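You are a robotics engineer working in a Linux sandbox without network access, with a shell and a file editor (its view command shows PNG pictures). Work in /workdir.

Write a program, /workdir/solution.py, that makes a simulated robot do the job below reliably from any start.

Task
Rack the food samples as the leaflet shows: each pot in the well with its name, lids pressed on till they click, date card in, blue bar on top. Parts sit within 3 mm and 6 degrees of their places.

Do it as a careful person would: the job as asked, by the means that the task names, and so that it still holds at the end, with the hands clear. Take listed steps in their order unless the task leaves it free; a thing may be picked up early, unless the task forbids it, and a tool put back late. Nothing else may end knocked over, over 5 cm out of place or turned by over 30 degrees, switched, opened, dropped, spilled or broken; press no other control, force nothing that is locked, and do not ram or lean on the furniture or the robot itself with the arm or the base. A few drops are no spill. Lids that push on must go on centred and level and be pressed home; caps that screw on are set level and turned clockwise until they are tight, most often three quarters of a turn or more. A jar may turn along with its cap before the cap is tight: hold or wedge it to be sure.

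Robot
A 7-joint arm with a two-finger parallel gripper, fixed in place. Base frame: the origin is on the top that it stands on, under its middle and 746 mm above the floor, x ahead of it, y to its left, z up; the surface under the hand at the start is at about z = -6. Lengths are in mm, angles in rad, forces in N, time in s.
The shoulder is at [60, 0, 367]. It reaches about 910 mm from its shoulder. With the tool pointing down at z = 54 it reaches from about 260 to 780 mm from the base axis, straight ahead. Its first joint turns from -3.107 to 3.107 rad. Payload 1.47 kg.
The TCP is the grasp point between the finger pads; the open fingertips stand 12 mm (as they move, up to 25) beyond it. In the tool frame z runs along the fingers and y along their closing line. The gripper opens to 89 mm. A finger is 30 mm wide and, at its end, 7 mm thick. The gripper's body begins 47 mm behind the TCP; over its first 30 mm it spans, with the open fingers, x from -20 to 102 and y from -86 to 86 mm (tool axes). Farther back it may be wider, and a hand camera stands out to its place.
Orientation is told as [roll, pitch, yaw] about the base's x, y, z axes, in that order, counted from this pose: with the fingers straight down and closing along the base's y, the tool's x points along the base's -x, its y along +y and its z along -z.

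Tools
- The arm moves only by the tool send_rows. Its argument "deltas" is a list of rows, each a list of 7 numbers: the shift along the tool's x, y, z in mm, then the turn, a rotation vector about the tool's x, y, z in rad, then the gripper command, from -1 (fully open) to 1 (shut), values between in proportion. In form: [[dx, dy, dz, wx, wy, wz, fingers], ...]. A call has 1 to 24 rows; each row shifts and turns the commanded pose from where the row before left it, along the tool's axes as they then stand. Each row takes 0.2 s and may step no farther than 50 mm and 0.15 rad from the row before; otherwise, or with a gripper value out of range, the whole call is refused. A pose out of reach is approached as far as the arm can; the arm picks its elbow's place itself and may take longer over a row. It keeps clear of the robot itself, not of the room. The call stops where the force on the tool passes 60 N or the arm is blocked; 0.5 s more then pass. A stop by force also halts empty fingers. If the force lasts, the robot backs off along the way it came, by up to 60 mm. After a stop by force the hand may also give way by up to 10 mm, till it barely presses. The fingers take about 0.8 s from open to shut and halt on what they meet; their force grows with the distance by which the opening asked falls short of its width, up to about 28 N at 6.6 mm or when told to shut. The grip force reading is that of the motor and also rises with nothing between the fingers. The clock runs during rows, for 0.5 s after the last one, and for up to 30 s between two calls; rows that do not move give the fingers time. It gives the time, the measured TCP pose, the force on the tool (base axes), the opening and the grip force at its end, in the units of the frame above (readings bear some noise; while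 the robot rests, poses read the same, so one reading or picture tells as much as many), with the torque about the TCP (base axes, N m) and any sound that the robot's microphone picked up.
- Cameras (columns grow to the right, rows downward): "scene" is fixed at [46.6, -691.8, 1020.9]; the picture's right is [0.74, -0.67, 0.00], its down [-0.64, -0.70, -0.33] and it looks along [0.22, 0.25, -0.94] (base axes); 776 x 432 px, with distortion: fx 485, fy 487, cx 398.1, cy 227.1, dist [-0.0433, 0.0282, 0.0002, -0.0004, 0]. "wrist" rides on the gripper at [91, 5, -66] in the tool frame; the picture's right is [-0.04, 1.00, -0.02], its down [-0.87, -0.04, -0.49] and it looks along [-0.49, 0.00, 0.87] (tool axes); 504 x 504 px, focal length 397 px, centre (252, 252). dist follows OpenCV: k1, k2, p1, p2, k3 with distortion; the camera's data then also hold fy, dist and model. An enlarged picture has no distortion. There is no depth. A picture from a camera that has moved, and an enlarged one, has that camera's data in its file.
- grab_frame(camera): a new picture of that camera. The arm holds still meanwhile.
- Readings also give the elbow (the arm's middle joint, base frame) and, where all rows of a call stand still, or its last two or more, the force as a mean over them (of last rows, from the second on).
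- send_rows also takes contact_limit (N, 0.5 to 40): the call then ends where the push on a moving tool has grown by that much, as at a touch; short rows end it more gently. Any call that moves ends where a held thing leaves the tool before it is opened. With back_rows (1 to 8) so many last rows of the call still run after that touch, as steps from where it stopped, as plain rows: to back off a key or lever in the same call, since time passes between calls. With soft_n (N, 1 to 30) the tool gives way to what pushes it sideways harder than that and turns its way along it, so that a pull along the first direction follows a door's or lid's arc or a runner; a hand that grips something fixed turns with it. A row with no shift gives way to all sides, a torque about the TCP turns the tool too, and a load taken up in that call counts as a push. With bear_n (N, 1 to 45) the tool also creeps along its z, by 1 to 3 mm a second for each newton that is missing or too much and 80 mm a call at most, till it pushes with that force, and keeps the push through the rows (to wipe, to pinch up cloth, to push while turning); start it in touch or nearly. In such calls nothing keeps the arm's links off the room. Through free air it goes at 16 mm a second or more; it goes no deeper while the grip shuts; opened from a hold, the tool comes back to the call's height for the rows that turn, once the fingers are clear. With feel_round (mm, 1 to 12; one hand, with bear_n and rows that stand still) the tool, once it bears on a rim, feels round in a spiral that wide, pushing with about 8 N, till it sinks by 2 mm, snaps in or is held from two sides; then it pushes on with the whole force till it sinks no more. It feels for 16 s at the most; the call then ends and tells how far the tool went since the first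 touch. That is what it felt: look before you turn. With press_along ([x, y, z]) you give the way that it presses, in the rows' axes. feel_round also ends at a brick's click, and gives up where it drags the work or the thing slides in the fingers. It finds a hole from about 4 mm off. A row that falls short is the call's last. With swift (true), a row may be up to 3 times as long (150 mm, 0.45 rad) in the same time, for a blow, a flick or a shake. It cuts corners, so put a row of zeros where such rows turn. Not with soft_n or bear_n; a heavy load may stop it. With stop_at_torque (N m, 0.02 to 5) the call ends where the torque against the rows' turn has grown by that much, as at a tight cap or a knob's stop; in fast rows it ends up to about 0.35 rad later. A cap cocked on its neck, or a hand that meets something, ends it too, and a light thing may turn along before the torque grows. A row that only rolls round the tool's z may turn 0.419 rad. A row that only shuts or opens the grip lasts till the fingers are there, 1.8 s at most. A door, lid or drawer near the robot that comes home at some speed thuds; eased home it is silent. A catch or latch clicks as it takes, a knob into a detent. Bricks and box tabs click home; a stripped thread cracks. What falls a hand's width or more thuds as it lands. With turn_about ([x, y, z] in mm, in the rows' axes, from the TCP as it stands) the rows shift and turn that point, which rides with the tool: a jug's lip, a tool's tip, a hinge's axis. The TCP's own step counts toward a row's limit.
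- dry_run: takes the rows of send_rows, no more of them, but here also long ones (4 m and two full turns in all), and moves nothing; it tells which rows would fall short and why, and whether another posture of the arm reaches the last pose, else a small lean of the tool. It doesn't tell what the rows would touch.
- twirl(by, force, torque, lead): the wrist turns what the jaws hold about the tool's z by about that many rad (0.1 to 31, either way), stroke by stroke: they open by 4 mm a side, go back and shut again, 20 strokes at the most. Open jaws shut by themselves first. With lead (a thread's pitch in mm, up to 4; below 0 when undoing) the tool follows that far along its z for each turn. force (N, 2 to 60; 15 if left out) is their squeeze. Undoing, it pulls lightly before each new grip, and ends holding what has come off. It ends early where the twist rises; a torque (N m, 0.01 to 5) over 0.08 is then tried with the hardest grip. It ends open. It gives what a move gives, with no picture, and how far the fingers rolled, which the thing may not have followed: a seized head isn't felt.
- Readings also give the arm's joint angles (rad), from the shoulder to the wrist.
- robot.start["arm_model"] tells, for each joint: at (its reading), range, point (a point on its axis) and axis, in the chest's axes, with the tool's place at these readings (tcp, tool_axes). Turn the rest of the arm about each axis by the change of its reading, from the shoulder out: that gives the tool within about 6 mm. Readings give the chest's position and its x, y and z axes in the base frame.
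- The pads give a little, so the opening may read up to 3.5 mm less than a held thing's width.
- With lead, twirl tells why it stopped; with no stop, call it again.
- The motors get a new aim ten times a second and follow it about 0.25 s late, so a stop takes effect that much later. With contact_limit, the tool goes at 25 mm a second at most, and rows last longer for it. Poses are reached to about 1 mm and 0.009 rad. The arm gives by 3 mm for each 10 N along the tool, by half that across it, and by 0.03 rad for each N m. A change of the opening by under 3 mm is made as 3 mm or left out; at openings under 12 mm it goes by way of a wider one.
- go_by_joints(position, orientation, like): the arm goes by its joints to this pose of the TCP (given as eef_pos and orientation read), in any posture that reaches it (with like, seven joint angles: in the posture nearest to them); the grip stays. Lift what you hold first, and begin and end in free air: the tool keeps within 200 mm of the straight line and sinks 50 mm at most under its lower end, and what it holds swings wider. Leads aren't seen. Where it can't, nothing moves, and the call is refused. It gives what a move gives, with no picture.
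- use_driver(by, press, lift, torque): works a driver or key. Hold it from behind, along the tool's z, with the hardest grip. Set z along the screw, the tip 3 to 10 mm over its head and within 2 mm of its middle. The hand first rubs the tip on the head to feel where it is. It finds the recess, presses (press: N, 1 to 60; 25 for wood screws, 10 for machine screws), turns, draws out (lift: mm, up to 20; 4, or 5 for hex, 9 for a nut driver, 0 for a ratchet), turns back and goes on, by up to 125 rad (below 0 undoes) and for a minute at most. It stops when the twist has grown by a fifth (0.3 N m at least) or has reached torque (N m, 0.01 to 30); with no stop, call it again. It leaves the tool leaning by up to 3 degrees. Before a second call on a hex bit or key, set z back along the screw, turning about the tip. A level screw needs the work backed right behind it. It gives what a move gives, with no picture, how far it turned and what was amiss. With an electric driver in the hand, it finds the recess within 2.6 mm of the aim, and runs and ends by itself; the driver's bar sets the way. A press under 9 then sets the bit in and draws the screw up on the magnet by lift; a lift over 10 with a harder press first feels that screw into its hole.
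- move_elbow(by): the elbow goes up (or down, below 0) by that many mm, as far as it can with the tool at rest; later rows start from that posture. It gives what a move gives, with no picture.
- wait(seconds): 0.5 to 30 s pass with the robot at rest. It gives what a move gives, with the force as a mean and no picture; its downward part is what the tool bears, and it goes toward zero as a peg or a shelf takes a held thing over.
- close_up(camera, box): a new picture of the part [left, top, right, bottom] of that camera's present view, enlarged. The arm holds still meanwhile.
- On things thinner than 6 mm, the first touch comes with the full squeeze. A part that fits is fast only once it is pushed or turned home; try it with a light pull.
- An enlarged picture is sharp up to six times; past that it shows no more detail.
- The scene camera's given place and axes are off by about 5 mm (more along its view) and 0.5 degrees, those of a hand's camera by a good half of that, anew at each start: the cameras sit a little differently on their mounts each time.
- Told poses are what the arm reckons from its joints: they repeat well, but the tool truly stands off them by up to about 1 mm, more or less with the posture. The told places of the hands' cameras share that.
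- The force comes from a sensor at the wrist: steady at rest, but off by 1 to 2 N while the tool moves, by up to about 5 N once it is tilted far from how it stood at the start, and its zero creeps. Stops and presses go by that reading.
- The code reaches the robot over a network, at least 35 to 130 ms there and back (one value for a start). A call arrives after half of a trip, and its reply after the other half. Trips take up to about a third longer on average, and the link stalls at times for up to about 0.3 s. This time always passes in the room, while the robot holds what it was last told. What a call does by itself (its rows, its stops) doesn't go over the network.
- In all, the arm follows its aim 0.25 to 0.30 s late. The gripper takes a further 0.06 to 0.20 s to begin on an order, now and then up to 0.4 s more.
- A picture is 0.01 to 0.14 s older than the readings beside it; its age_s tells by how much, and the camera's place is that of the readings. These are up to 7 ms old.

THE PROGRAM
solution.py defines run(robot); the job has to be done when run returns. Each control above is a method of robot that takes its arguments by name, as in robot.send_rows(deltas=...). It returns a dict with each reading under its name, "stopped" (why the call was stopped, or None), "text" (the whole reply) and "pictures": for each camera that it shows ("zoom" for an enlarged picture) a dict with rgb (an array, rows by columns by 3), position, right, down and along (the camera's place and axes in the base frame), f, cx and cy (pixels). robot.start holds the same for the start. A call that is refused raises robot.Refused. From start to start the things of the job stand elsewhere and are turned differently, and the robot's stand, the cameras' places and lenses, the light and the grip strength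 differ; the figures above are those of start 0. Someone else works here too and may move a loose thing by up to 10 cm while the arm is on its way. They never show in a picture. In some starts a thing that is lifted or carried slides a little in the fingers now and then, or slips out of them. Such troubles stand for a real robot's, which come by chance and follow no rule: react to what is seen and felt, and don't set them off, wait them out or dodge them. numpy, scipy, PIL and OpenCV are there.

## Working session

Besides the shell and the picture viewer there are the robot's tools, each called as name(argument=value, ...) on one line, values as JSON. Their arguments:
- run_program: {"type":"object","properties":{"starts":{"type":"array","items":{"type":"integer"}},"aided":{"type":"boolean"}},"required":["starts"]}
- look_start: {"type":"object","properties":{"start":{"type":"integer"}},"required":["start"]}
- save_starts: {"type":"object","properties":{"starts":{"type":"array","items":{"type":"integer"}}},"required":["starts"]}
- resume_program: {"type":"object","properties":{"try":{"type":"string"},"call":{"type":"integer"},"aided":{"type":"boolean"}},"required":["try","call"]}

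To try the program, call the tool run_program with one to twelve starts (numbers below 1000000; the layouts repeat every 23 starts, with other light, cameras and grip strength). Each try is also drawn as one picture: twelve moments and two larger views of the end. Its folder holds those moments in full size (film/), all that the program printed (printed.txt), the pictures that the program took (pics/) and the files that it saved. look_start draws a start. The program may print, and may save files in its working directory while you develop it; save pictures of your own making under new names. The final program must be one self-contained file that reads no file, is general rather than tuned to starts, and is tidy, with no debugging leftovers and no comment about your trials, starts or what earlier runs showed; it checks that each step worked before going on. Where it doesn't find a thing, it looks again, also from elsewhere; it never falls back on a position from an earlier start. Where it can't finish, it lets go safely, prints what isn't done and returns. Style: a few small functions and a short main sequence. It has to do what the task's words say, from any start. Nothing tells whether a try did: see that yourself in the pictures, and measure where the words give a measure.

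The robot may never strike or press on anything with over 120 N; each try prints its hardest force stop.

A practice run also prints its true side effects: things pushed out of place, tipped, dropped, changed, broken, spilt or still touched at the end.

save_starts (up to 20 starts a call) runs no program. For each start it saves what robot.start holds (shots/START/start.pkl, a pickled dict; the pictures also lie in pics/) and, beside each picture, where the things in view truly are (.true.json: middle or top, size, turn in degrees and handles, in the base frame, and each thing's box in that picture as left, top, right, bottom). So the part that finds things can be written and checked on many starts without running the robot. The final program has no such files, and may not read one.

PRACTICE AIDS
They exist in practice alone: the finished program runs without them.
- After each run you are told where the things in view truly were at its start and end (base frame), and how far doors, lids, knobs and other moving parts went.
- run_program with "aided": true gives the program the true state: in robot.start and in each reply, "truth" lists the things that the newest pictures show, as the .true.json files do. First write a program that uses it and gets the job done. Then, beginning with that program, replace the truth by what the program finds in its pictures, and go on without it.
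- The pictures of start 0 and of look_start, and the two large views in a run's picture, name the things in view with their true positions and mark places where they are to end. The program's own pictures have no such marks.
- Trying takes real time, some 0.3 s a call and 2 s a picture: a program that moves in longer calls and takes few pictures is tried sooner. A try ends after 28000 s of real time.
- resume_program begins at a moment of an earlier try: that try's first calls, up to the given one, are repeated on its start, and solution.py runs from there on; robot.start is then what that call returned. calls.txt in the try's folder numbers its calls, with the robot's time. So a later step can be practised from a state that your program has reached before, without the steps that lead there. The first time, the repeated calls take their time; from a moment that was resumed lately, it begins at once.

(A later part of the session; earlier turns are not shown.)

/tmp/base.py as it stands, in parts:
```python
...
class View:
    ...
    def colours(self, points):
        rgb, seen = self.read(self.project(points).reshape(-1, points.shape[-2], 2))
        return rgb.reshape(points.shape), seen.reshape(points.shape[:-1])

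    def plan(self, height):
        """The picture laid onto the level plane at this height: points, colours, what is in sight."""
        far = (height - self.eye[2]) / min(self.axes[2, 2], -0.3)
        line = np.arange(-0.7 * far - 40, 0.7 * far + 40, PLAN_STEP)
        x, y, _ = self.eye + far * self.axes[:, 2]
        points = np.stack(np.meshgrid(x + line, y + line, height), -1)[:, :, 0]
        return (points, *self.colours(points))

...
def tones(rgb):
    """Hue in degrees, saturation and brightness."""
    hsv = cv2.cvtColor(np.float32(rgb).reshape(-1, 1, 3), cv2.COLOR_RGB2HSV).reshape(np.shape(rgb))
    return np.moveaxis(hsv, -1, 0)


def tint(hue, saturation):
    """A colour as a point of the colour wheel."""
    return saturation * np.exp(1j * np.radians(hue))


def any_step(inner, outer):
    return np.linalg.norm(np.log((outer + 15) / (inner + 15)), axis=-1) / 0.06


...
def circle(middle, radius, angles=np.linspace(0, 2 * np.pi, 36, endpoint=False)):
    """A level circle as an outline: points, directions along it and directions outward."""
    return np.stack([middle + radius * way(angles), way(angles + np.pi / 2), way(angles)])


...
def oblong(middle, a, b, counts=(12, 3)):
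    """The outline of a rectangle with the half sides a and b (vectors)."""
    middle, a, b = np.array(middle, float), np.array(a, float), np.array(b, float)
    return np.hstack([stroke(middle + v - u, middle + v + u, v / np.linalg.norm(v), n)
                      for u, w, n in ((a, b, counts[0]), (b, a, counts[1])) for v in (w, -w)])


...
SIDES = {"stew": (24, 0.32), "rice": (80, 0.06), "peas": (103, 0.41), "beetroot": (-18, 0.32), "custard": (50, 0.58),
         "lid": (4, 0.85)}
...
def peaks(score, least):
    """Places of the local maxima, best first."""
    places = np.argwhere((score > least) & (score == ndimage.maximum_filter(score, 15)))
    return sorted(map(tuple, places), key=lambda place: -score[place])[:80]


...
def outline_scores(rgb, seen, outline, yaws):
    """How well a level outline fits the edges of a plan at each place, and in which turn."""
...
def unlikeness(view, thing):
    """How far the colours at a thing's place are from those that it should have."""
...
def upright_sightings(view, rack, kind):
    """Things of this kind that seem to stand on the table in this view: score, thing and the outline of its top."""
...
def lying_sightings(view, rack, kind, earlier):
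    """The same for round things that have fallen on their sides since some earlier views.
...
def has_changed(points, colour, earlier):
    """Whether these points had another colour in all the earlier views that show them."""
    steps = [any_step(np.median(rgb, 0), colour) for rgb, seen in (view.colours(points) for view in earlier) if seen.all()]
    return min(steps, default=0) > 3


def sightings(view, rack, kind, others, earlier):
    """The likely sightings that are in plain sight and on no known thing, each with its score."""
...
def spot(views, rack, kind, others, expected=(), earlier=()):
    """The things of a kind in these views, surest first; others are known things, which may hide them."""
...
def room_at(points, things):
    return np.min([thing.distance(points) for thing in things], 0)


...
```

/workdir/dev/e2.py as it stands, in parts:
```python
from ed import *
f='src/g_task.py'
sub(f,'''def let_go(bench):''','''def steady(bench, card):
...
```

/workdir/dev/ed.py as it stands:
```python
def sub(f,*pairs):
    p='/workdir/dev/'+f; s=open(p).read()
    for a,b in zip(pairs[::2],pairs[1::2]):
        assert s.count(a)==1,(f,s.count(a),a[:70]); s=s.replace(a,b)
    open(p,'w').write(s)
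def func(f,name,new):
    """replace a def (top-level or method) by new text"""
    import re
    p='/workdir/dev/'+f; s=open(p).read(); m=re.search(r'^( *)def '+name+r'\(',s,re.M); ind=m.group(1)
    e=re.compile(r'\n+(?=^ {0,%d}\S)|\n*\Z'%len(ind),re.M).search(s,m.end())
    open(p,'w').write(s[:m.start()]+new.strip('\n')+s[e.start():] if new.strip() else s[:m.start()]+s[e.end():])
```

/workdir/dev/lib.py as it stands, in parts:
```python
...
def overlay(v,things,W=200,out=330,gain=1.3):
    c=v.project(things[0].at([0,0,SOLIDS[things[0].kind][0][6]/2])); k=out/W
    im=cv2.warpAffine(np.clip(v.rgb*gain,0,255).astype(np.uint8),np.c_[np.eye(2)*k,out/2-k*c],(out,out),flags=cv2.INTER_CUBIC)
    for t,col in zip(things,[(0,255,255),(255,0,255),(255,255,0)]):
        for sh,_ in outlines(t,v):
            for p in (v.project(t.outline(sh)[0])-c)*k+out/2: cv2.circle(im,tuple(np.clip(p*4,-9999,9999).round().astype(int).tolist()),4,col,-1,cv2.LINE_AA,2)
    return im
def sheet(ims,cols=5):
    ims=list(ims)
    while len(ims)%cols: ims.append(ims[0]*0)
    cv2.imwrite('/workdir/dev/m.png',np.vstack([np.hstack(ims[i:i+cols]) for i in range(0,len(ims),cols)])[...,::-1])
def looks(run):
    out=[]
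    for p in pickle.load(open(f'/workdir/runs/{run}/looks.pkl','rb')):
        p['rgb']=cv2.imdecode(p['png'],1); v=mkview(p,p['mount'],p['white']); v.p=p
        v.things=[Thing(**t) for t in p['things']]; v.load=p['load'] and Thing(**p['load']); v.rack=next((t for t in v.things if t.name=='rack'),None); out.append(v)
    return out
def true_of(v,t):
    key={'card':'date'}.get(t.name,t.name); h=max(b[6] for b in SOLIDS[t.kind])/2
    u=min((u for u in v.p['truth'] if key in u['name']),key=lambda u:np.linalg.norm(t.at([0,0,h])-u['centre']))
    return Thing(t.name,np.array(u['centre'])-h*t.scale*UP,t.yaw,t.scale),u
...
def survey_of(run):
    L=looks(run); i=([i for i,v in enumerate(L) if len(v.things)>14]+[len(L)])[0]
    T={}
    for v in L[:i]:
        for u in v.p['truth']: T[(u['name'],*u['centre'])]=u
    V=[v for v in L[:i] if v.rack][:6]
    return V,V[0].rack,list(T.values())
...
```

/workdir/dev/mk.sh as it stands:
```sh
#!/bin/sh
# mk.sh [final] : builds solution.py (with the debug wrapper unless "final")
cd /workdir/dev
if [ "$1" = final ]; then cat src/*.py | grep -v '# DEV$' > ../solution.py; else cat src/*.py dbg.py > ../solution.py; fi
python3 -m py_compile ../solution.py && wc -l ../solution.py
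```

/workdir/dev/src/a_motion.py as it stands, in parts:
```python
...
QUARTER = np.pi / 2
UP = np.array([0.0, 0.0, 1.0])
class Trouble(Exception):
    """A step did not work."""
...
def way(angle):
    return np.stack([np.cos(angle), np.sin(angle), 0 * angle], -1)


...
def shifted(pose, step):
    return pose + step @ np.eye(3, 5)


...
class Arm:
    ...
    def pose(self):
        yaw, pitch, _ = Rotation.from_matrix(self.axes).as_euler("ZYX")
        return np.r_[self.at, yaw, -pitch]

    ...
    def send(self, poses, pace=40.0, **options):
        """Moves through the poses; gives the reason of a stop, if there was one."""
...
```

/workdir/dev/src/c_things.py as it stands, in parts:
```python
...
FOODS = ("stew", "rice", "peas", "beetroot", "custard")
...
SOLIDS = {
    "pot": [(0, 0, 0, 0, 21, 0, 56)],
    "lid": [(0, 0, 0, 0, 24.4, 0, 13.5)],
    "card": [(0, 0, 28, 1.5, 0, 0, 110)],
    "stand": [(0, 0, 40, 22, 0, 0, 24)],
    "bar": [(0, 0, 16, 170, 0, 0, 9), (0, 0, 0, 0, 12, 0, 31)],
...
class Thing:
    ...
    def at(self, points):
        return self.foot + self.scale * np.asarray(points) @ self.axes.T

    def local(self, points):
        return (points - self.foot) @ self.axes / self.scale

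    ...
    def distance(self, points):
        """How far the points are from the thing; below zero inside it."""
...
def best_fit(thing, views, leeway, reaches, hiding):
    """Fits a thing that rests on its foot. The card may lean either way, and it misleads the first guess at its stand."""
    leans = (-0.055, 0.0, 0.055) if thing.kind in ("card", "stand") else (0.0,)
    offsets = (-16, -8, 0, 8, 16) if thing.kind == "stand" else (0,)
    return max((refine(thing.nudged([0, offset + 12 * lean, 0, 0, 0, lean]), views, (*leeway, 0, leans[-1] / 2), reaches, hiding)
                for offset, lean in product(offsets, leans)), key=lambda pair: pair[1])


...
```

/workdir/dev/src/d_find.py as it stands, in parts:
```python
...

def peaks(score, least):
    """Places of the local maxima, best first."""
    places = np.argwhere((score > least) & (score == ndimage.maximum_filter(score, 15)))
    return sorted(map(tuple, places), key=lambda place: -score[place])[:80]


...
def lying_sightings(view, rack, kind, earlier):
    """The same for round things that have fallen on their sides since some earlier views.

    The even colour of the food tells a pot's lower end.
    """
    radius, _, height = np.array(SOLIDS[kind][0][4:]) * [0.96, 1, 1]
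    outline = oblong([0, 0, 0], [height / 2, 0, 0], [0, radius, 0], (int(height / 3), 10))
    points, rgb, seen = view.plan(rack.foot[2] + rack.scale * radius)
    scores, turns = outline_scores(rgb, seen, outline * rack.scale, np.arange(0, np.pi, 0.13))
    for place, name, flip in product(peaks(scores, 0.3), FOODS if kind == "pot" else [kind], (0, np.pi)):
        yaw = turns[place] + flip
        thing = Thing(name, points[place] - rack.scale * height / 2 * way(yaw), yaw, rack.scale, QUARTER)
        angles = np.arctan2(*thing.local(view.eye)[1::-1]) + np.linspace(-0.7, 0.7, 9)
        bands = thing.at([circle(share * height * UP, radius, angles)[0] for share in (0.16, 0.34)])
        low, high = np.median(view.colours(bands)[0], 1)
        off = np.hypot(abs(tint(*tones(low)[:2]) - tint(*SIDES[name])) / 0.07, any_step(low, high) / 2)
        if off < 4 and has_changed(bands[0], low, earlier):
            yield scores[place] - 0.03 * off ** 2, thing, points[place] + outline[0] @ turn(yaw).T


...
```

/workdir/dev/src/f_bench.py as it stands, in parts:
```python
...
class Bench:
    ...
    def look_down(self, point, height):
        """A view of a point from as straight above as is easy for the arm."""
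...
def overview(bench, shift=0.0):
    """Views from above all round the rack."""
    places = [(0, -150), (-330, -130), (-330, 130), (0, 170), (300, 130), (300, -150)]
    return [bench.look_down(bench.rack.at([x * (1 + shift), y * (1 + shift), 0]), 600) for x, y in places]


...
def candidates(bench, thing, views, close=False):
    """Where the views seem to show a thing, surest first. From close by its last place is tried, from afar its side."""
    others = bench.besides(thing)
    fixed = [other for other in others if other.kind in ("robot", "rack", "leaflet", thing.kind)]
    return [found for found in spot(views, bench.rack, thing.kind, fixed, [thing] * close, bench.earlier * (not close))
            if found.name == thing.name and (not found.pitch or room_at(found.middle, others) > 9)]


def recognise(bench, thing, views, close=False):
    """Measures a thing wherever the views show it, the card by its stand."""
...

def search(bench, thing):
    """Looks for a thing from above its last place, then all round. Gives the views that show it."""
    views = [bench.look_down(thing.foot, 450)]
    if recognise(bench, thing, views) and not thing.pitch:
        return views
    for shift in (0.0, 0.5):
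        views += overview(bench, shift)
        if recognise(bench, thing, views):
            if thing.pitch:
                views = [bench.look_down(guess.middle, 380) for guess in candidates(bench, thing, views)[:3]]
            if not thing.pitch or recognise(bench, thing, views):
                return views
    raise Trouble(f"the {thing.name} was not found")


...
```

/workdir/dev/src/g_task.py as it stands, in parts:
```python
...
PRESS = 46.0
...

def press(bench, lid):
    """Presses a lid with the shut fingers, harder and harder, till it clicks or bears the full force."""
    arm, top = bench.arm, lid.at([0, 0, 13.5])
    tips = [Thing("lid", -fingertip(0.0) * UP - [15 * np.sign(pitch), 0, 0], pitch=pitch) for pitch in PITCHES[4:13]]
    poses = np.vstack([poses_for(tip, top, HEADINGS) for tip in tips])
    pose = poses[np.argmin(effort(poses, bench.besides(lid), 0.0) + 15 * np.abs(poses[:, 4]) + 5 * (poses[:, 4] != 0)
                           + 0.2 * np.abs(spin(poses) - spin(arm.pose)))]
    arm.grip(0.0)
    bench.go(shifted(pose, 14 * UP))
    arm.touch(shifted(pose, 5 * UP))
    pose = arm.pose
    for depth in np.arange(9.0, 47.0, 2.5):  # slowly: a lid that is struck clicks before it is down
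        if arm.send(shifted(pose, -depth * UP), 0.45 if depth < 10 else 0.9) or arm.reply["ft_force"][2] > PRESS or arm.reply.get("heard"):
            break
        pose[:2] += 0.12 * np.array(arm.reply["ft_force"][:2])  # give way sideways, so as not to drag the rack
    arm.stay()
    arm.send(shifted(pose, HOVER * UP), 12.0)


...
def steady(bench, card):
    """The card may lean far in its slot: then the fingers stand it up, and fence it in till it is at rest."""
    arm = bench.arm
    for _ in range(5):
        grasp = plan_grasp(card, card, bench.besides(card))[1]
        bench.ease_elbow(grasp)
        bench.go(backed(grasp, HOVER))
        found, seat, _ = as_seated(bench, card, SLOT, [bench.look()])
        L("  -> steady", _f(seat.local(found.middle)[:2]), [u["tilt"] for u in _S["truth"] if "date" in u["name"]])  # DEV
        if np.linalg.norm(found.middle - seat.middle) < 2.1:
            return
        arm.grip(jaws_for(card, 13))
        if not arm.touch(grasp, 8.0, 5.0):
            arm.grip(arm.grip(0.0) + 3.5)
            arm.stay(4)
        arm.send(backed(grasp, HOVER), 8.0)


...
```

```bash
cd /workdir/dev && ls ../runs | sed 's/_.*//' | uniq -c | tr '\n' ';'; echo; for p in '02[3-9]_*' '03[0-4]_*'; do python3 t20.py "$p"; done > /tmp/p.txt; grep -c " H " /tmp/p.txt; grep -c "^   " /tmp/p.txt; grep " H " /tmp/p.txt | grep -F '*'; grep -v " H " /tmp/p.txt | grep -F '*' | sed -E 's/.*@([-0-9]+)\*.*/\1/' | sort -n | tr '\n' ' '; cat t20.py
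```

```text
      1 002;      1 006;      1 007;      1 008;      1 009;      4 010;     12 011;      4 012;      4 013;      1 014;      3 015;      1 017;      2 018;      8 019;      1 020;      1 021;      6 022;      6 023;      2 024;     10 025;     10 026;      1 027;      1 028;     12 029;      1 030;      1 031;      1 032;      1 033;     10 034;      2 035;
12
30
0 1 1 1 2 7 8 10 10 13 14 14 15 18 19 19 20 21 import glob,sys,re
for r in sorted(glob.glob('../runs/'+sys.argv[1])):
    txt=open(r+'/log.txt').read()
    order=re.findall(r'^bring (\w+)',txt,re.M)[:5]
    parts=txt.split('bring lid')[1:]
    rows=[]
    for i,p in enumerate(parts):
        if 'press lid' not in p: continue
        a,b=p.split('press lid')[:2]; b=b.split('-> pressed')[0]
        def P(l):
            m=re.search(r't\d+ \[(\S+) (\S+) (\S+)\] .*F\[(\S+) (\S+) (\S+)\]',l); return float(m[3]),float(m[6])
        ls=[l for l in b.split('\n') if l.startswith('    #')]
        k=[j for j,l in enumerate(ls) if 'contact_limit' in l][0]
        seq=[(*P(l),'snap' in l) for l in ls[k:-1]]
        held='H' if ' snap' in a else ' '
        early=held=='H' or seq[0][2]
        rows.append((early,f"   {order[min(i,4)]:8} {held} "+' '.join(f"{z:.1f}@{f:.0f}{'*' if s else ''}" for z,f,s in (seq[:3]+seq[3:][-2:]))))
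    if any(e for e,_ in rows):
        print(r[8:]); print('\n'.join(t for _,t in rows))Traceback (most recent call last):
  File "/workdir/dev/t20.py", line 3, in <module>
    txt=open(r+'/log.txt').read()
        ~~~~^^^^^^^^^^^^^^
FileNotFoundError: [Errno 2] No such file or directory: '../runs/027_start41/log.txt'
Traceback (most recent call last):
  File "/workdir/dev/t20.py", line 3, in <module>
    txt=open(r+'/log.txt').read()
        ~~~~^^^^^^^^^^^^^^
FileNotFoundError: [Errno 2] No such file or directory: '../runs/030_start80/log.txt'
```

```bash
cd /workdir/dev && python3 - <<'E'
from ed import *
f='src/g_task.py'
sub(f,'''    pose = arm.pose
    for depth in np.arange(9.0, 47.0, 2.5):  # slowly: a lid that is struck clicks before it is down
        if arm.send(shifted(pose, -depth * UP), 0.45 if depth < 10 else 0.9) or arm.reply["ft_force"][2] > PRESS or arm.reply.get("heard"):
            break
        pose[:2] += 0.12 * np.array(arm.reply["ft_force"][:2])  # give way sideways, so as not to drag the rack
''','''    pose, depth, pace = arm.pose, 9.0, 0.45  # slowly: a lid that is struck clicks before it is down
    while depth < 47 and not arm.send(shifted(pose, -depth * UP), pace):
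        force = np.array(arm.reply["ft_force"])
        if force[2] > PRESS or arm.reply.get("heard"):
            break
        pose[:2] += 0.12 * force[:2]  # give way sideways, so as not to drag the rack
        depth, pace = depth + (2.5 if force[2] < 30 else 1.2), 0.9
''','''        press(bench, lid)
        if "snap"''','''        if "snap" not in bench.arm.sounds:
            press(bench, lid)
        if "snap"''',
'if np.linalg.norm(found.middle - seat.middle) < 2.1:','if abs(seat.local(found.middle)[1]) < 2.0:')
E
cat > t29.py <<'E'
from lib import *
L=lambda *a:None
Ls=looks('034_start95')
print(len(Ls))
ims=[]
for i,v in enumerate(Ls):
    if i<len(Ls)-13: continue
    t=[t for t in v.things if t.name=='custard'][0]
    if not any('custard' in u['name'] for u in v.p['truth']): continue
    tr,u=true_of(v,t)
    fixed=[o for o in v.things if o is not t and o.kind in ("robot", "rack", "leaflet", 'pot')]
    c=[(round(float(s),2),round(unlikeness(v,th),1),v.colours(top)[1].mean().round(2),[(o.name,round(o.distance(np.linspace(top.mean(0), v.eye, 80)).min())) for o in fixed if o.distance(np.linspace(top.mean(0), v.eye, 80)).min()<10],round(best_fit(th,[v],(8,8,0,0),(10,6,3,1.5),fixed)[1],2)) for s,th,top in upright_sightings(v,v.rack,'pot') if th.name=='custard' and np.linalg.norm(th.foot-tr.foot)<15]
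    print(i,u['centre'],u['tilt'],c)
    if len(ims)<4: ims.append(overlay(v,[tr],W=140))
sheet(ims,4)
E
python3 t29.py
```

```text
47
34 [377.0, -124.0, 22.0] 91 [(-0.7, np.float64(41.5), np.float64(1.0), [], np.float64(0.83)), (-3.89, np.float64(144.3), np.float64(1.0), [], np.float64(0.68))]
35 [377.0, -124.0, 22.0] 91 []
36 [377.0, -124.0, 22.0] 91 []
37 [377.0, -124.0, 22.0] 91 []
38 [377.0, -124.0, 22.0] 91 []
39 [377.0, -124.0, 22.0] 91 [(-0.64, np.float64(42.3), np.float64(1.0), [], np.float64(0.57))]
40 [377.0, -124.0, 22.0] 91 []
41 [377.0, -124.0, 22.0] 91 []
42 [377.0, -124.0, 22.0] 91 []
43 [377.0, -124.0, 22.0] 91 []
44 [377.0, -124.0, 22.0] 91 []
45 [377.0, -124.0, 22.0] 91 []
46 [377.0, -124.0, 22.0] 91 [(-0.59, np.float64(41.5), np.float64(1.0), [], np.float64(0.6)), (-2.07, np.float64(83.0), np.float64(1.0), [], np.float64(0.69))]
```

View /workdir/dev/m.png

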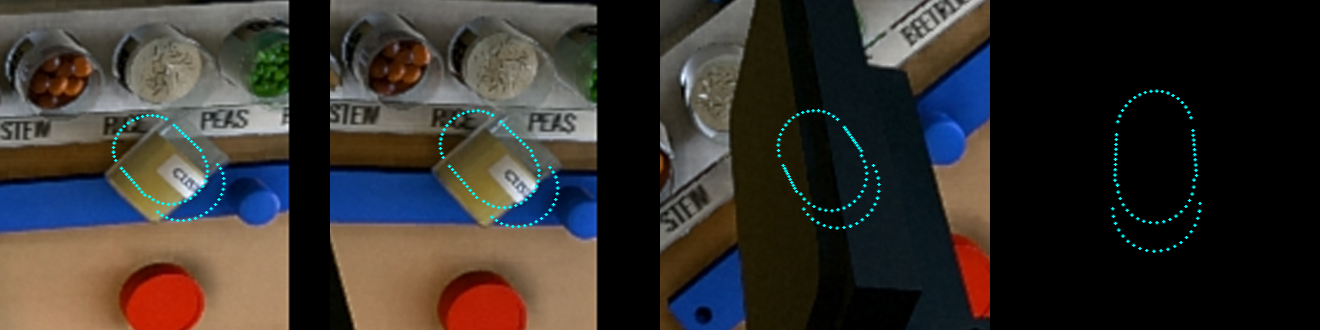

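```bash
cd /workdir/dev && cat > t29.py <<'E'
from lib import *
import lib
Ls=looks('034_start95')
earlier=survey_of('034_start95')[0]
ims=[]
for i,v in enumerate(Ls):
    if i not in (34,35,39,40,46): continue
    t=[t for t in v.things if t.name=='custard'][0]
    tr,u=true_of(v,t)
    others=[o for o in v.things if o is not t]
    fixed=[o for o in others if o.kind in ("robot", "rack", "leaflet", 'pot')]
    rack=v.rack; kind='pot'
    radius, _, height = np.array(SOLIDS[kind][0][4:]) * [0.96, 1, 1]
    outline = oblong([0, 0, 0], [height / 2, 0, 0], [0, radius, 0], (int(height / 3), 10))
    points, rgb, seen = v.plan(rack.foot[2] + rack.scale * radius)
    scores, turns = outline_scores(rgb, seen, outline * rack.scale, np.arange(0, np.pi, 0.13))
    near=np.linalg.norm(points[...,:2]-u['centre'][:2],axis=-1)<12
    print(i,rack.foot[2],rack.scale,scores[near].max() if near.any() else None)
    for place,flip in product(peaks(scores, 0.25),(0,np.pi)):
        if not near[place]: continue
        yaw = turns[place] + flip
        thing = Thing('custard', points[place] - rack.scale * height / 2 * way(yaw), yaw, rack.scale, QUARTER)
        angles = np.arctan2(*thing.local(v.eye)[1::-1]) + np.linspace(-0.7, 0.7, 9)
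        bands = thing.at([circle(share * height * UP, radius, angles)[0] for share in (0.16, 0.34)])
        low, high = np.median(v.colours(bands)[0], 1)
        f,m=best_fit(thing,[v],(8,8,0,0.15),(10,6,3,1.5),fixed)
        print('  ',scores[place].round(2),round(yaw,2),tones(low), abs(tint(*tones(low)[:2]) - tint(*SIDES['custard'])) / 0.07, any_step(low, high) / 2, has_changed(bands[0],low,earlier),m,room_at(f.middle,others), [any_step(np.median(rgb, 0), low).round(1) for rgb, seen in (w.colours(bands[0]) for w in earlier) if seen.all()])
E
python3 t29.py
```

```text
34 -7.546172415531853 1.0304784426158373 0.6785166
   0.68 1.56 [215.06   0.89  91.65] 20.80461527305995 15.554347 False 0.7631578947368421 13.404179254134077 [np.float32(4.7), np.float32(2.3)]
   0.68 4.7 [45.73  0.58 82.25] 0.6205143509313256 2.1369042 True 0.8157894736842105 11.50543986609623 [np.float32(4.5), np.float32(9.0), np.float32(5.5)]
35 -7.546172415531853 1.0304784426158373 0.33470672
   0.33 1.56 [212.98   0.9   84.2 ] 20.850637274879148 15.000069 True 0.8235294117647058 12.564512146926724 [np.float32(5.8), np.float32(3.8)]
   0.33 4.7 [44.46  0.6  81.74] 0.8535891739570984 2.224268 True 0.8529411764705882 11.500139419592752 [np.float32(3.8), np.float32(17.9), np.float32(18.1)]
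39 -7.546172415531853 1.0304784426158373 0.6759931
40 -7.546172415531853 1.0304784426158373 0.6762718
   0.68 3.12 [182.5    0.1  104.81] 9.283009258002796 6.674135 True 0.6486486486486487 14.591574747440264 [np.float32(8.4), np.float32(18.0), np.float32(16.5)]
   0.68 6.26 [ 50.03   0.53 126.1 ] 0.7845234892086973 0.29390535 True 0.8783783783783784 15.44624273710549 [np.float32(16.3), np.float32(31.1)]
46 -7.546172415531853 1.0304784426158373 0.64470166
```

```bash
cd /workdir/dev && n=$(grep -n "look 34" ../runs/034_start95/log.txt | cut -d: -f1); tail -n +$n ../runs/034_start95/log.txt | grep -v "^    #" | cut -c1-130 | head -40; cat > t30.py <<'E'
from lib import *
Ls=looks('034_start95')
earlier=survey_of('034_start95')[0]
for i in (34,35,40):
    v=Ls[i]
    t=[t for t in v.things if t.name=='custard'][0]
    fixed=[o for o in v.things if o is not t and o.kind in ("robot", "rack", "leaflet", 'pot')]
    for s,th,top in lying_sightings(v,v.rack,'pot',earlier):
        if th.name=='custard': print(i,s,th.middle,[(o.name,round(o.distance(np.linspace(top.mean(0), v.eye, 80)).min())) for o in fixed])
E
python3 t30.py
```

```text
    look 34 #184
    look 35 #187
    look 36 #190
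    look 37 #193
    look 38 #196
recognise custard
      refine custard d [-0.0 1.6 -0.7] m 0.81 err[-1.7 2.1 -8.8] tilt 90.0/0.0 true 91
      refine rice d [0.0 -5.4 1.8] m 0.51 err[199.3 42.7 -19.8] tilt 90.0/0.0 true 0
      refine custard d [0.0 -1.8 2.9] m 0.71 err[7.3 -10.8 -8.8] tilt 90.0/0.0 true 91
      refine rice d [0.0 -6.4 0.4] m 0.60 err[-8.6 42.0 -19.8] tilt 90.0/0.0 true 0
      refine rice d [-0.0 0.4 -0.0] m 0.62 err[168.9 -71.4 -19.8] tilt 90.0/0.0 true 0
      refine rice d [-0.0 6.5 -0.3] m 0.52 err[8.1 -42.1 -19.8] tilt 90.0/0.0 true 0
      refine rice d [-0.0 6.2 -3.5] m 0.42 err[-200.8 -43.8 -19.8] tilt 90.0/0.0 true 0
      refine rice d [-0.0 -6.5 -2.1] m 0.42 err[145.8 41.8 -19.8] tilt 90.0/0.0 true 0
      refine rice d [0.0 4.0 1.5] m 0.63 err[-55.6 73.0 -19.8] tilt 90.0/0.0 true 0
      refine rice d [0.0 2.9 1.0] m 0.76 err[-1.1 -69.8 -19.8] tilt 90.0/0.0 true 0
      refine stew d [0.0 1.8 4.2] m 0.64 err[-141.5 -472.7 -19.8] tilt 90.0/0.0 true 0
      refine stew d [-0.0 0.2 -2.3] m 0.68 err[168.3 464.3 -19.8] tilt 90.0/0.0 true 0
      refine stew d [0.0 1.8 0.5] m 0.71 err[-142.1 -460.6 -19.8] tilt 90.0/0.0 true 0
      refine custard d [0.0 2.1 1.2] m 0.64 err[-180.3 -182.5 -8.8] tilt 90.0/0.0 true 91
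      refine stew d [-0.0 6.4 -0.6] m 0.56 err[-231.9 -165.3 -19.8] tilt 90.0/0.0 true 0
      refine stew d [-0.0 -5.9 -2.1] m 0.44 err[236.2 80.4 -19.8] tilt 90.0/0.0 true 0
      refine rice d [0.0 -3.2 3.7] m 0.70 err[-174.4 73.6 -19.8] tilt 90.0/0.0 true 0
      refine custard d [0.0 -1.4 1.0] m 0.56 err[-69.8 6.5 -8.8] tilt 90.0/0.0 true 91
      refine custard d [0.0 -4.3 2.3] m 0.62 err[0.7 -548.9 -8.8] tilt 90.0/0.0 true 91
      refine rice d [-4.0 -2.2 0.0] m 0.68 err[222.4 -32.7 -11.7] tilt 0.0/0.0 true 0
      refine custard d [0.0 1.6 1.0] m 0.73 err[72.6 6.9 -8.8] tilt 90.0/0.0 true 91
      refine stew d [6.4 -3.8 0.0] m 0.21 err[-41.8 -264.0 -11.7] tilt 0.0/0.0 true 0
      refine stew d [0.0 0.6 1.0] m 0.19 err[372.2 -378.9 -19.8] tilt 90.0/0.0 true 0
  -> err[-1.7 2.1 -8.8] tilt 90.0/0.0 true 91
      refine custard d [-0.0 1.6 -0.7] m 0.81 err[-1.7 2.1 -8.8] tilt 90.0/0.0 true 91
      refine rice d [0.0 -5.4 1.8] m 0.51 err[199.3 42.7 -19.8] tilt 90.0/0.0 true 0
      refine custard d [0.0 -1.8 2.9] m 0.71 err[7.3 -10.8 -8.8] tilt 90.0/0.0 true 91
      refine rice d [0.0 -6.4 0.4] m 0.60 err[-8.6 42.0 -19.8] tilt 90.0/0.0 true 0
      refine rice d [-0.0 0.4 -0.0] m 0.62 err[168.9 -71.4 -19.8] tilt 90.0/0.0 true 0
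      refine rice d [-0.0 6.5 -0.3] m 0.52 err[8.1 -42.1 -19.8] tilt 90.0/0.0 true 0
      refine rice d [-0.0 6.2 -3.5] m 0.42 err[-200.8 -43.8 -19.8] tilt 90.0/0.0 true 0
      refine rice d [-0.0 -6.5 -2.1] m 0.42 err[145.8 41.8 -19.8] tilt 90.0/0.0 true 0
      refine rice d [0.0 4.0 1.5] m 0.63 err[-55.6 73.0 -19.8] tilt 90.0/0.0 true 0
      refine rice d [0.0 2.9 1.0] m 0.76 err[-1.1 -69.8 -19.8] tilt 90.0/0.0 true 0
34 0.529974692683074 [ 367.84 -128.39   13.23] [('robot', 236), ('rack', 22), ('leaflet', 239), ('stew', 45), ('rice', 32), ('peas', 67), ('beetroot', 112)]
34 0.17857688266787794 [131.84 173.61  13.23] [('robot', 20), ('rack', 239), ('leaflet', 263), ('stew', 272), ('rice', 331), ('peas', 390), ('beetroot', 448)]
34 0.16448348112739689 [131.84 173.61  13.23] [('robot', 20), ('rack', 239), ('leaflet', 263), ('stew', 272), ('rice', 331), ('peas', 390), ('beetroot', 448)]
34 0.16471879117829052 [111.84 179.61  13.23] [('robot', 4), ('rack', 253), ('leaflet', 269), ('stew', 286), ('rice', 345), ('peas', 404), ('beetroot', 462)]
34 0.11134388539401366 [111.84 179.61  13.23] [('robot', 4), ('rack', 253), ('leaflet', 269), ('stew', 286), ('rice', 345), ('peas', 404), ('beetroot', 462)]
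34 0.1797626843285291 [131.84 125.61  13.23] [('robot', 20), ('rack', 212), ('leaflet', 268), ('stew', 245), ('rice', 303), ('peas', 363), ('beetroot', 421)]
34 0.09334081291430613 [131.84 125.61  13.23] [('robot', 20), ('rack', 212), ('leaflet', 268), ('stew', 245), ('rice', 303), ('peas', 363), ('beetroot', 421)]
35 0.12969597526288898 [133.9  178.23  13.23] [('robot', 20), ('rack', 250), ('leaflet', 274), ('stew', 281), ('rice', 340), ('peas', 400), ('beetroot', 459)]
35 0.14340807028747268 [ 417.9  -151.77   13.23] [('robot', 271), ('rack', 15), ('leaflet', 224), ('stew', 64), ('rice', 24), ('peas', 24), ('beetroot', 60)]
35 0.16442725067073943 [ 367.9  -131.77   13.23] [('robot', 233), ('rack', 24), ('leaflet', 240), ('stew', 44), ('rice', 35), ('peas', 69), ('beetroot', 112)]
40 0.6552160724727121 [ 378.12 -121.59   13.23] [('robot', 242), ('rack', 15), ('leaflet', 249), ('stew', 81), ('rice', 49), ('peas', 61), ('beetroot', 102)]
40 -0.00989813500175396 [  88.12 -129.59   13.23] [('robot', 21), ('rack', 225), ('leaflet', 460), ('stew', 263), ('rice', 279), ('peas', 304), ('beetroot', 334)]
```

```bash
cd /workdir/dev && cat t16.py && python3 - <<'E'
from ed import *
func('src/d_find.py','peaks','''def peaks(score, least, span=15):
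    """Places of the local maxima, best first."""
    places = np.argwhere((score > least) & (score == ndimage.maximum_filter(score, span)))
    return sorted(map(tuple, places), key=lambda place: -score[place])[:1200 // span]
''')
sub('src/d_find.py','product(peaks(scores, 0.3), FOODS','product(peaks(scores, 0.3, 7), FOODS')
func('src/f_bench.py','search','''def search(bench, thing):
    """Looks for a thing from above its last place, then all round. Gives the views that show it."""
    views = [bench.look_down(thing.foot, 450)]
    if recognise(bench, thing, views) and not thing.pitch:
        return views
    for shift in (0.0, 0.5):
        views += overview(bench, shift)
        if recognise(bench, thing, views) and (not thing.pitch or confirm_fallen(bench, thing, views) or shift):
            return views
    raise Trouble(f"the {thing.name} was not found")
''')
sub('src/f_bench.py','def search(bench, thing):','''def confirm_fallen(bench, thing, views):
    """From afar much looks like a thing on its side, so this looks closely at the likeliest places."""
    return recognise(bench, thing, [bench.look_down(guess.middle, 380) for guess in candidates(bench, thing, views)[:3]])


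def search(bench, thing):''')
E
sed -i 's/for i in (34,35,40)/for i in (39,46)/; s/if th.name==.custard.:/if s>0.28:/' t30.py; python3 t30.py | cut -c1-80
```

```text
exec(open('/workdir/dev/lib.py').read())
class B(Bench):
    def __init__(s): pass
def one(c):
    run,idx,names=c; Ls=looks(run); V=[Ls[i] for i in idx]; b=B(); b.earlier=[v for v in Ls if v.rack][:6]; b.rack=V[0].rack; b.things=V[0].things; out=[]
    T=[u for v in V for u in v.p['truth']]
    for name in names:
        t=b.named(name)[-1]
        out.append(name[:4]+' '+' '.join(f"{'L' if f.pitch else 'U'}{sum(f.score):.2f}@{min(np.linalg.norm(f.middle-u['centre']) for u in T if name in u['name']):.0f}" for f in candidates(b,t,V)[:3]))
    return run+' '+' | '.join(out)
print('\n'.join(pmap(one,[('024_start9',range(26,32),FOODS),('024_start4',range(25,32),FOODS+('lid',)),('019_start6',range(54,61),['beetroot']),('022_start6',range(29,36),['beetroot']),('023_start6',range(32,39),['custard'])])))
39 0.6668178580729732 [ 501.83 -228.71   13.23] [('robot', 368), ('rack', 15), (
39 0.3574739054778106 [ 501.83 -228.71   13.23] [('robot', 368), ('rack', 15), (
39 0.3965016282843475 [ 501.83 -228.71   13.23] [('robot', 368), ('rack', 15), (
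39 0.6698712890253764 [ 363.83 -124.71   13.23] [('robot', 235), ('rack', 22), (
39 0.289897820997629 [ 417.83 -150.71   13.23] [('robot', 289), ('rack', 15), ('
39 0.30263693180439 [ 491.83 -140.71   13.23] [('robot', 353), ('rack', -14), ('
39 0.41391852525909395 [ 491.83 -140.71   13.23] [('robot', 353), ('rack', -14),
39 0.30988602716621777 [337.83 -60.71  13.23] [('robot', 210), ('rack', 15), ('l
39 0.4053161341528182 [337.83 -60.71  13.23] [('robot', 210), ('rack', 15), ('le
39 0.5267222411213631 [349.83 -50.71  13.23] [('robot', 222), ('rack', 8), ('lea
39 0.45298000036323305 [ 393.83 -122.71   13.23] [('robot', 265), ('rack', 15), 
39 0.5110039951207329 [ 393.83 -122.71   13.23] [('robot', 265), ('rack', 15), (
39 0.41397429493190663 [ 403.83 -140.71   13.23] [('robot', 275), ('rack', 15), 
39 0.4322360920413913 [407.83 -58.71  13.23] [('robot', 278), ('rack', -14), ('l
39 0.29827569838407253 [351.83 -72.71  13.23] [('robot', 224), ('rack', 15), ('l
39 0.4473727210121242 [ 409.83 -114.71   13.23] [('robot', 280), ('rack', 9), ('
39 0.42644906977180225 [397.83 -42.71  13.23] [('robot', 268), ('rack', -14), ('
39 0.33568487985636936 [397.83 -42.71  13.23] [('robot', 268), ('rack', -14), ('
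39 0.4177593673853467 [ 475.83 -200.71   13.23] [('robot', 346), ('rack', 15), (
39 0.36184805681451765 [367.83 -76.71  13.23] [('robot', 239), ('rack', 13), ('l
39 0.3544143900977643 [383.83 -32.71  13.23] [('robot', 255), ('rack', -14), ('l
39 0.35464093076144065 [ 535.83 -128.71   13.23] [('robot', 371), ('rack', 8), (
39 0.33538542013131317 [443.83 -22.71  13.23] [('robot', 312), ('rack', 14), ('l
39 0.36254602427609517 [443.83 -22.71  13.23] [('robot', 312), ('rack', 14), ('l
39 0.2802843558958898 [ 329.83 -160.71   13.23] [('robot', 206), ('rack', 68), (
39 0.29928286726197484 [ 543.83 -116.71   13.23] [('robot', 371), ('rack', 15), 
39 0.2974244624919184 [ 419.83 -124.71   13.23] [('robot', 290), ('rack', 8), ('
39 0.2998977157405519 [ 503.83 -108.71   13.23] [('robot', 361), ('rack', -1), (
39 0.2920725014218625 [ 451.83 -142.71   13.23] [('robot', 320), ('rack', -2), (
39 0.28068440128506145 [463.83 -58.71  13.23] [('robot', 330), ('rack', 0), ('le
46 0.6539431066724634 [ 362.79 -125.17   13.23] [('robot', 234), ('rack', 23), (
46 0.497982279692527 [ 418.79 -151.17   13.23] [('robot', 290), ('rack', 15), ('
46 0.4808025528396343 [ 470.79 -179.17   13.23] [('robot', 340), ('rack', 9), ('
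46 0.491775894052851 [332.79 -37.17  13.23] [('robot', 205), ('rack', 11), ('lea
46 0.335038956585733 [346.79 -53.17  13.23] [('robot', 219), ('rack', 12), ('lea
46 0.2902298303842817 [350.79 -73.17  13.23] [('robot', 223), ('rack', 15), ('le
46 0.4436503611085049 [350.79 -73.17  13.23] [('robot', 223), ('rack', 15), ('le
46 0.42880202801222744 [ 432.79 -157.17   13.23] [('robot', 304), ('rack', 15), 
46 0.4755226531191231 [ 404.79 -143.17   13.23] [('robot', 276), ('rack', 15), (
46 0.33255814478863793 [ 360.79 -135.17   13.23] [('robot', 233), ('rack', 30), 
46 0.3237247919477049 [342.79 -77.17  13.23] [('robot', 215), ('rack', 15), ('le
46 0.45807900273876956 [326.79 -53.17  13.23] [('robot', 199), ('rack', 15), ('l
46 0.41711394799177043 [ 406.79 -115.17   13.23] [('robot', 277), ('rack', 11), 
46 0.40093793650625753 [ 534.79 -123.17   13.23] [('robot', 370), ('rack', 11), 
46 0.3106456351697306 [ 392.79 -123.17   13.23] [('robot', 264), ('rack', 15), (
46 0.3737710661949762 [ 392.79 -123.17   13.23] [('robot', 264), ('rack', 15), (
46 0.39735169191064873 [ 440.79 -149.17   13.23] [('robot', 310), ('rack', 10), 
46 0.3584476766321246 [ 454.79 -123.17   13.23] [('robot', 322), ('rack', -14), 
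46 0.38508705389168685 [382.79 -35.17  13.23] [('robot', 254), ('rack', -14), ('
46 0.29867582909751533 [ 368.79 -147.17   13.23] [('robot', 241), ('rack', 32), 
46 0.33806605873408146 [ 384.79 -137.17   13.23] [('robot', 256), ('rack', 18), 
46 0.30458089460436505 [ 552.79 -197.17   13.23] [('robot', 370), ('rack', -14),
46 0.28417259481765544 [ 504.79 -109.17   13.23] [('robot', 362), ('rack', 0), (
```

```bash
cd /workdir/dev && sed -i "s/('023_start6',range(32,39),\['custard'\])/('023_start6',range(32,39),['custard']),('034_start95',range(32,39),['custard']),('034_start95',[39],['custard'])/" t16.py && time python3 t16.py; ./mk.sh && python3 smoke.py
```

```text
024_start9 stew L1.48@1 L1.32@644 L1.29@686 | rice L1.65@2 | peas L1.59@1 | beet L1.41@1 U1.33@441 U1.32@387 | cust L1.63@1 L1.30@703 L1.22@120
024_start4 stew L1.63@2 | rice L1.72@1 L1.22@103 | peas L1.68@2 | beet L1.51@1 U1.23@449 | cust L1.85@1 | lid L1.51@1
019_start6 beet L1.46@2
022_start6 beet 
023_start6 cust L1.42@2
034_start95 cust L1.51@9
034_start95 cust 
1528 ../solution.py
smoke done
real	2m17.262s
user	4m14.268s
sys	0m2.268s
```

```bash
cd /workdir/dev && cat > t30.py <<'E'
from lib import *
Ls=looks('034_start95')
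earlier=survey_of('034_start95')[0]; ims=[]
for i in (39,):
    v=Ls[i]
    t=[t for t in v.things if t.name=='custard'][0]
    others=[o for o in v.things if o is not t]
    fixed=[o for o in others if o.kind in ("robot", "rack", "leaflet", 'pot')]
    for f in spot([v],v.rack,'pot',fixed,[],earlier):
        print(f.name,f.middle,f.score,room_at(f.middle,others)); ims.append(overlay(v,[f],W=160))
    for s,th in sightings(v,v.rack,'pot',fixed,earlier):
        if th.name=='custard':
            f,m=best_fit(th,[v],(8,8,0,.15),(10,6,3,1.5),fixed); print(s,m,f.middle);ims.append(overlay(v,[f,th],W=160))
sheet(ims[:5],5)
E
python3 t30.py
```

```text
rice [ 358.69 -123.12   13.23] (0.67, 0.74) 11.674451055982013
rice [ 398.45 -124.4    13.23] (0.51, 0.78) 14.591574747440264
stew [ 497.25 -233.83   13.23] (0.67, 0.53) 14.591574747440264
0.4053161341528182 0.6052631578947368 [334.89 -69.81  13.23]
```

View /workdir/dev/m.png

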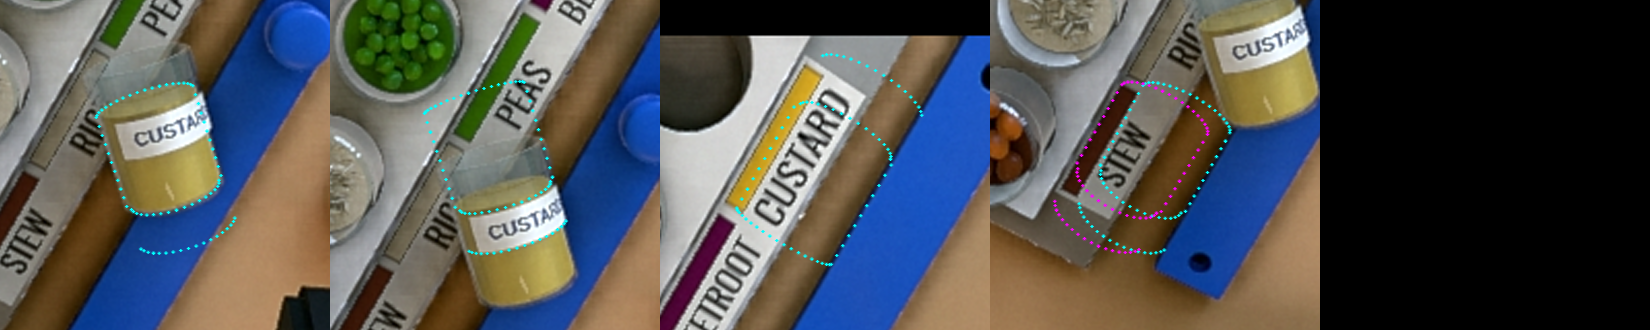

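```bash
cd /workdir/dev && sed -i 's/if i not in (34,35,39,40,46)/if i not in (39,46)/; s/peaks(scores, 0.25)/peaks(scores,0.25,7)/; s/axis=-1)<12/axis=-1)<16/; s/print(.  .,scores/print("  ",points[place][:2],scores/' t29.py && python3 t29.py | cut -c1-150
```

```text
39 -7.546172415531853 1.0304784426158373 0.6934556
   [ 363.83 -124.71] 0.69 0.0 [218.97   0.84  99.1 ] 20.256515614104767 15.053002 True 0.5789473684210527 12.645601005875086 [np.float32(4.5), np.floa
   [ 363.83 -124.71] 0.69 3.14 [121.58   0.01 162.87] 8.24562837101218 0.44835678 True 0.7368421052631579 11.674451055982013 [np.float32(24.0), np.flo
   [ 377.83 -108.71] 0.28 2.47 [70.06  0.24 98.54] 5.167033089104594 1.5590799 True 0.5657894736842105 14.591574747440264 [np.float32(11.3), np.float3
   [ 377.83 -108.71] 0.28 5.61 [48.04  0.42 82.56] 2.3602799288629956 0.7849377 True 0.5921052631578947 14.591574747440264 [np.float32(17.3), np.float
46 -7.546172415531853 1.0304784426158373 0.6738955
   [ 362.79 -125.17] 0.67 0.0 [219.51   0.86 103.76] 20.515608732239496 14.8024 True 0.6578947368421053 12.464744638894802 [np.float32(4.1), np.float3
   [ 362.79 -125.17] 0.67 3.14 [147.84   0.02 156.08] 8.325461997220707 0.17652644 True 0.75 11.681268257800992 [np.float32(22.8), np.float32(40.3)]
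   [ 392.79 -123.17] 0.43 0.26 [247.97   0.04 152.52] 8.893855259903006 1.3682804 True 0.6923076923076923 14.591574747440264 [np.float32(24.9), np.flo
   [ 392.79 -123.17] 0.43 3.4 [ 79.52   0.04 105.04] 7.735779224915009 1.3889437 True 0.71875 14.59157474744026 [np.float32(3.7), np.float32(6.0), np.
   [ 384.79 -117.17] 0.37 1.69 [63.76  0.19 94.9 ] 5.7149681846489395 1.4375651 True 0.7432432432432432 14.591574747440257 [np.float32(8.7), np.float3
   [ 384.79 -117.17] 0.37 4.83 [41.65  0.19 78.96] 5.596368543515681 2.2281945 False 0.7638888888888888 14.591574747440264 [np.float32(8.7), np.float3
   [ 384.79 -137.17] 0.35 1.56 [218.     0.86  91.07] 20.51936653259398 7.4844675 True 0.581081081081081 16.280592421321455 [np.float32(20.6), np.floa
   [ 384.79 -137.17] 0.35 4.7 [106.09   0.05  90.78] 7.9356825348904945 0.6328598 True 0.7837837837837838 15.963805753849051 [np.float32(11.9), np.flo
```

```bash
cd /workdir/dev && python3 - <<'E'
from ed import *
func('src/d_find.py','peaks','''def peaks(score, least):
    """Places of the local maxima, best first."""
    places = np.argwhere((score > least) & (score == ndimage.maximum_filter(score, 15)))
    return sorted(map(tuple, places), key=lambda place: -score[place])[:80]
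''')
sub('src/d_find.py','''    for place, name, flip in product(peaks(scores, 0.3, 7), FOODS if kind == "pot" else [kind], (0, np.pi)):
''','''    for place, name, flip, back in product(peaks(scores, 0.3), FOODS if kind == "pot" else [kind], (0, np.pi), (0.5, 0.25)):
''','points[place] - rack.scale * height / 2 * way(yaw), yaw, rack.scale, QUARTER)','points[place] - back * rack.scale * height * way(yaw), yaw, rack.scale, QUARTER)',
"    The even colour of the food tells a pot's lower end.","    The even colour of the food tells a pot's lower end; its clear upper end may not show at all.")
E
time python3 t16.py
```

```text
024_start9 stew L1.48@1 L1.32@644 L1.29@686 | rice L1.65@2 | peas L1.59@1 | beet L1.43@1 U1.33@441 U1.32@387 | cust L1.63@1 L1.30@703 L1.22@120
024_start4 stew L1.63@2 | rice L1.72@1 L1.22@103 | peas L1.68@2 | beet L1.51@1 U1.23@449 | cust L1.85@1 L1.16@410 | lid L1.51@1
019_start6 beet L1.46@2
022_start6 beet 
023_start6 cust L1.42@2
034_start95 cust L1.51@9
034_start95 cust L1.52@9
real	2m29.886s
user	4m35.177s
sys	0m2.248s
```

```bash
cd /workdir/dev && ./mk.sh && python3 smoke.py
```

```text
1528 ../solution.py
smoke done
```

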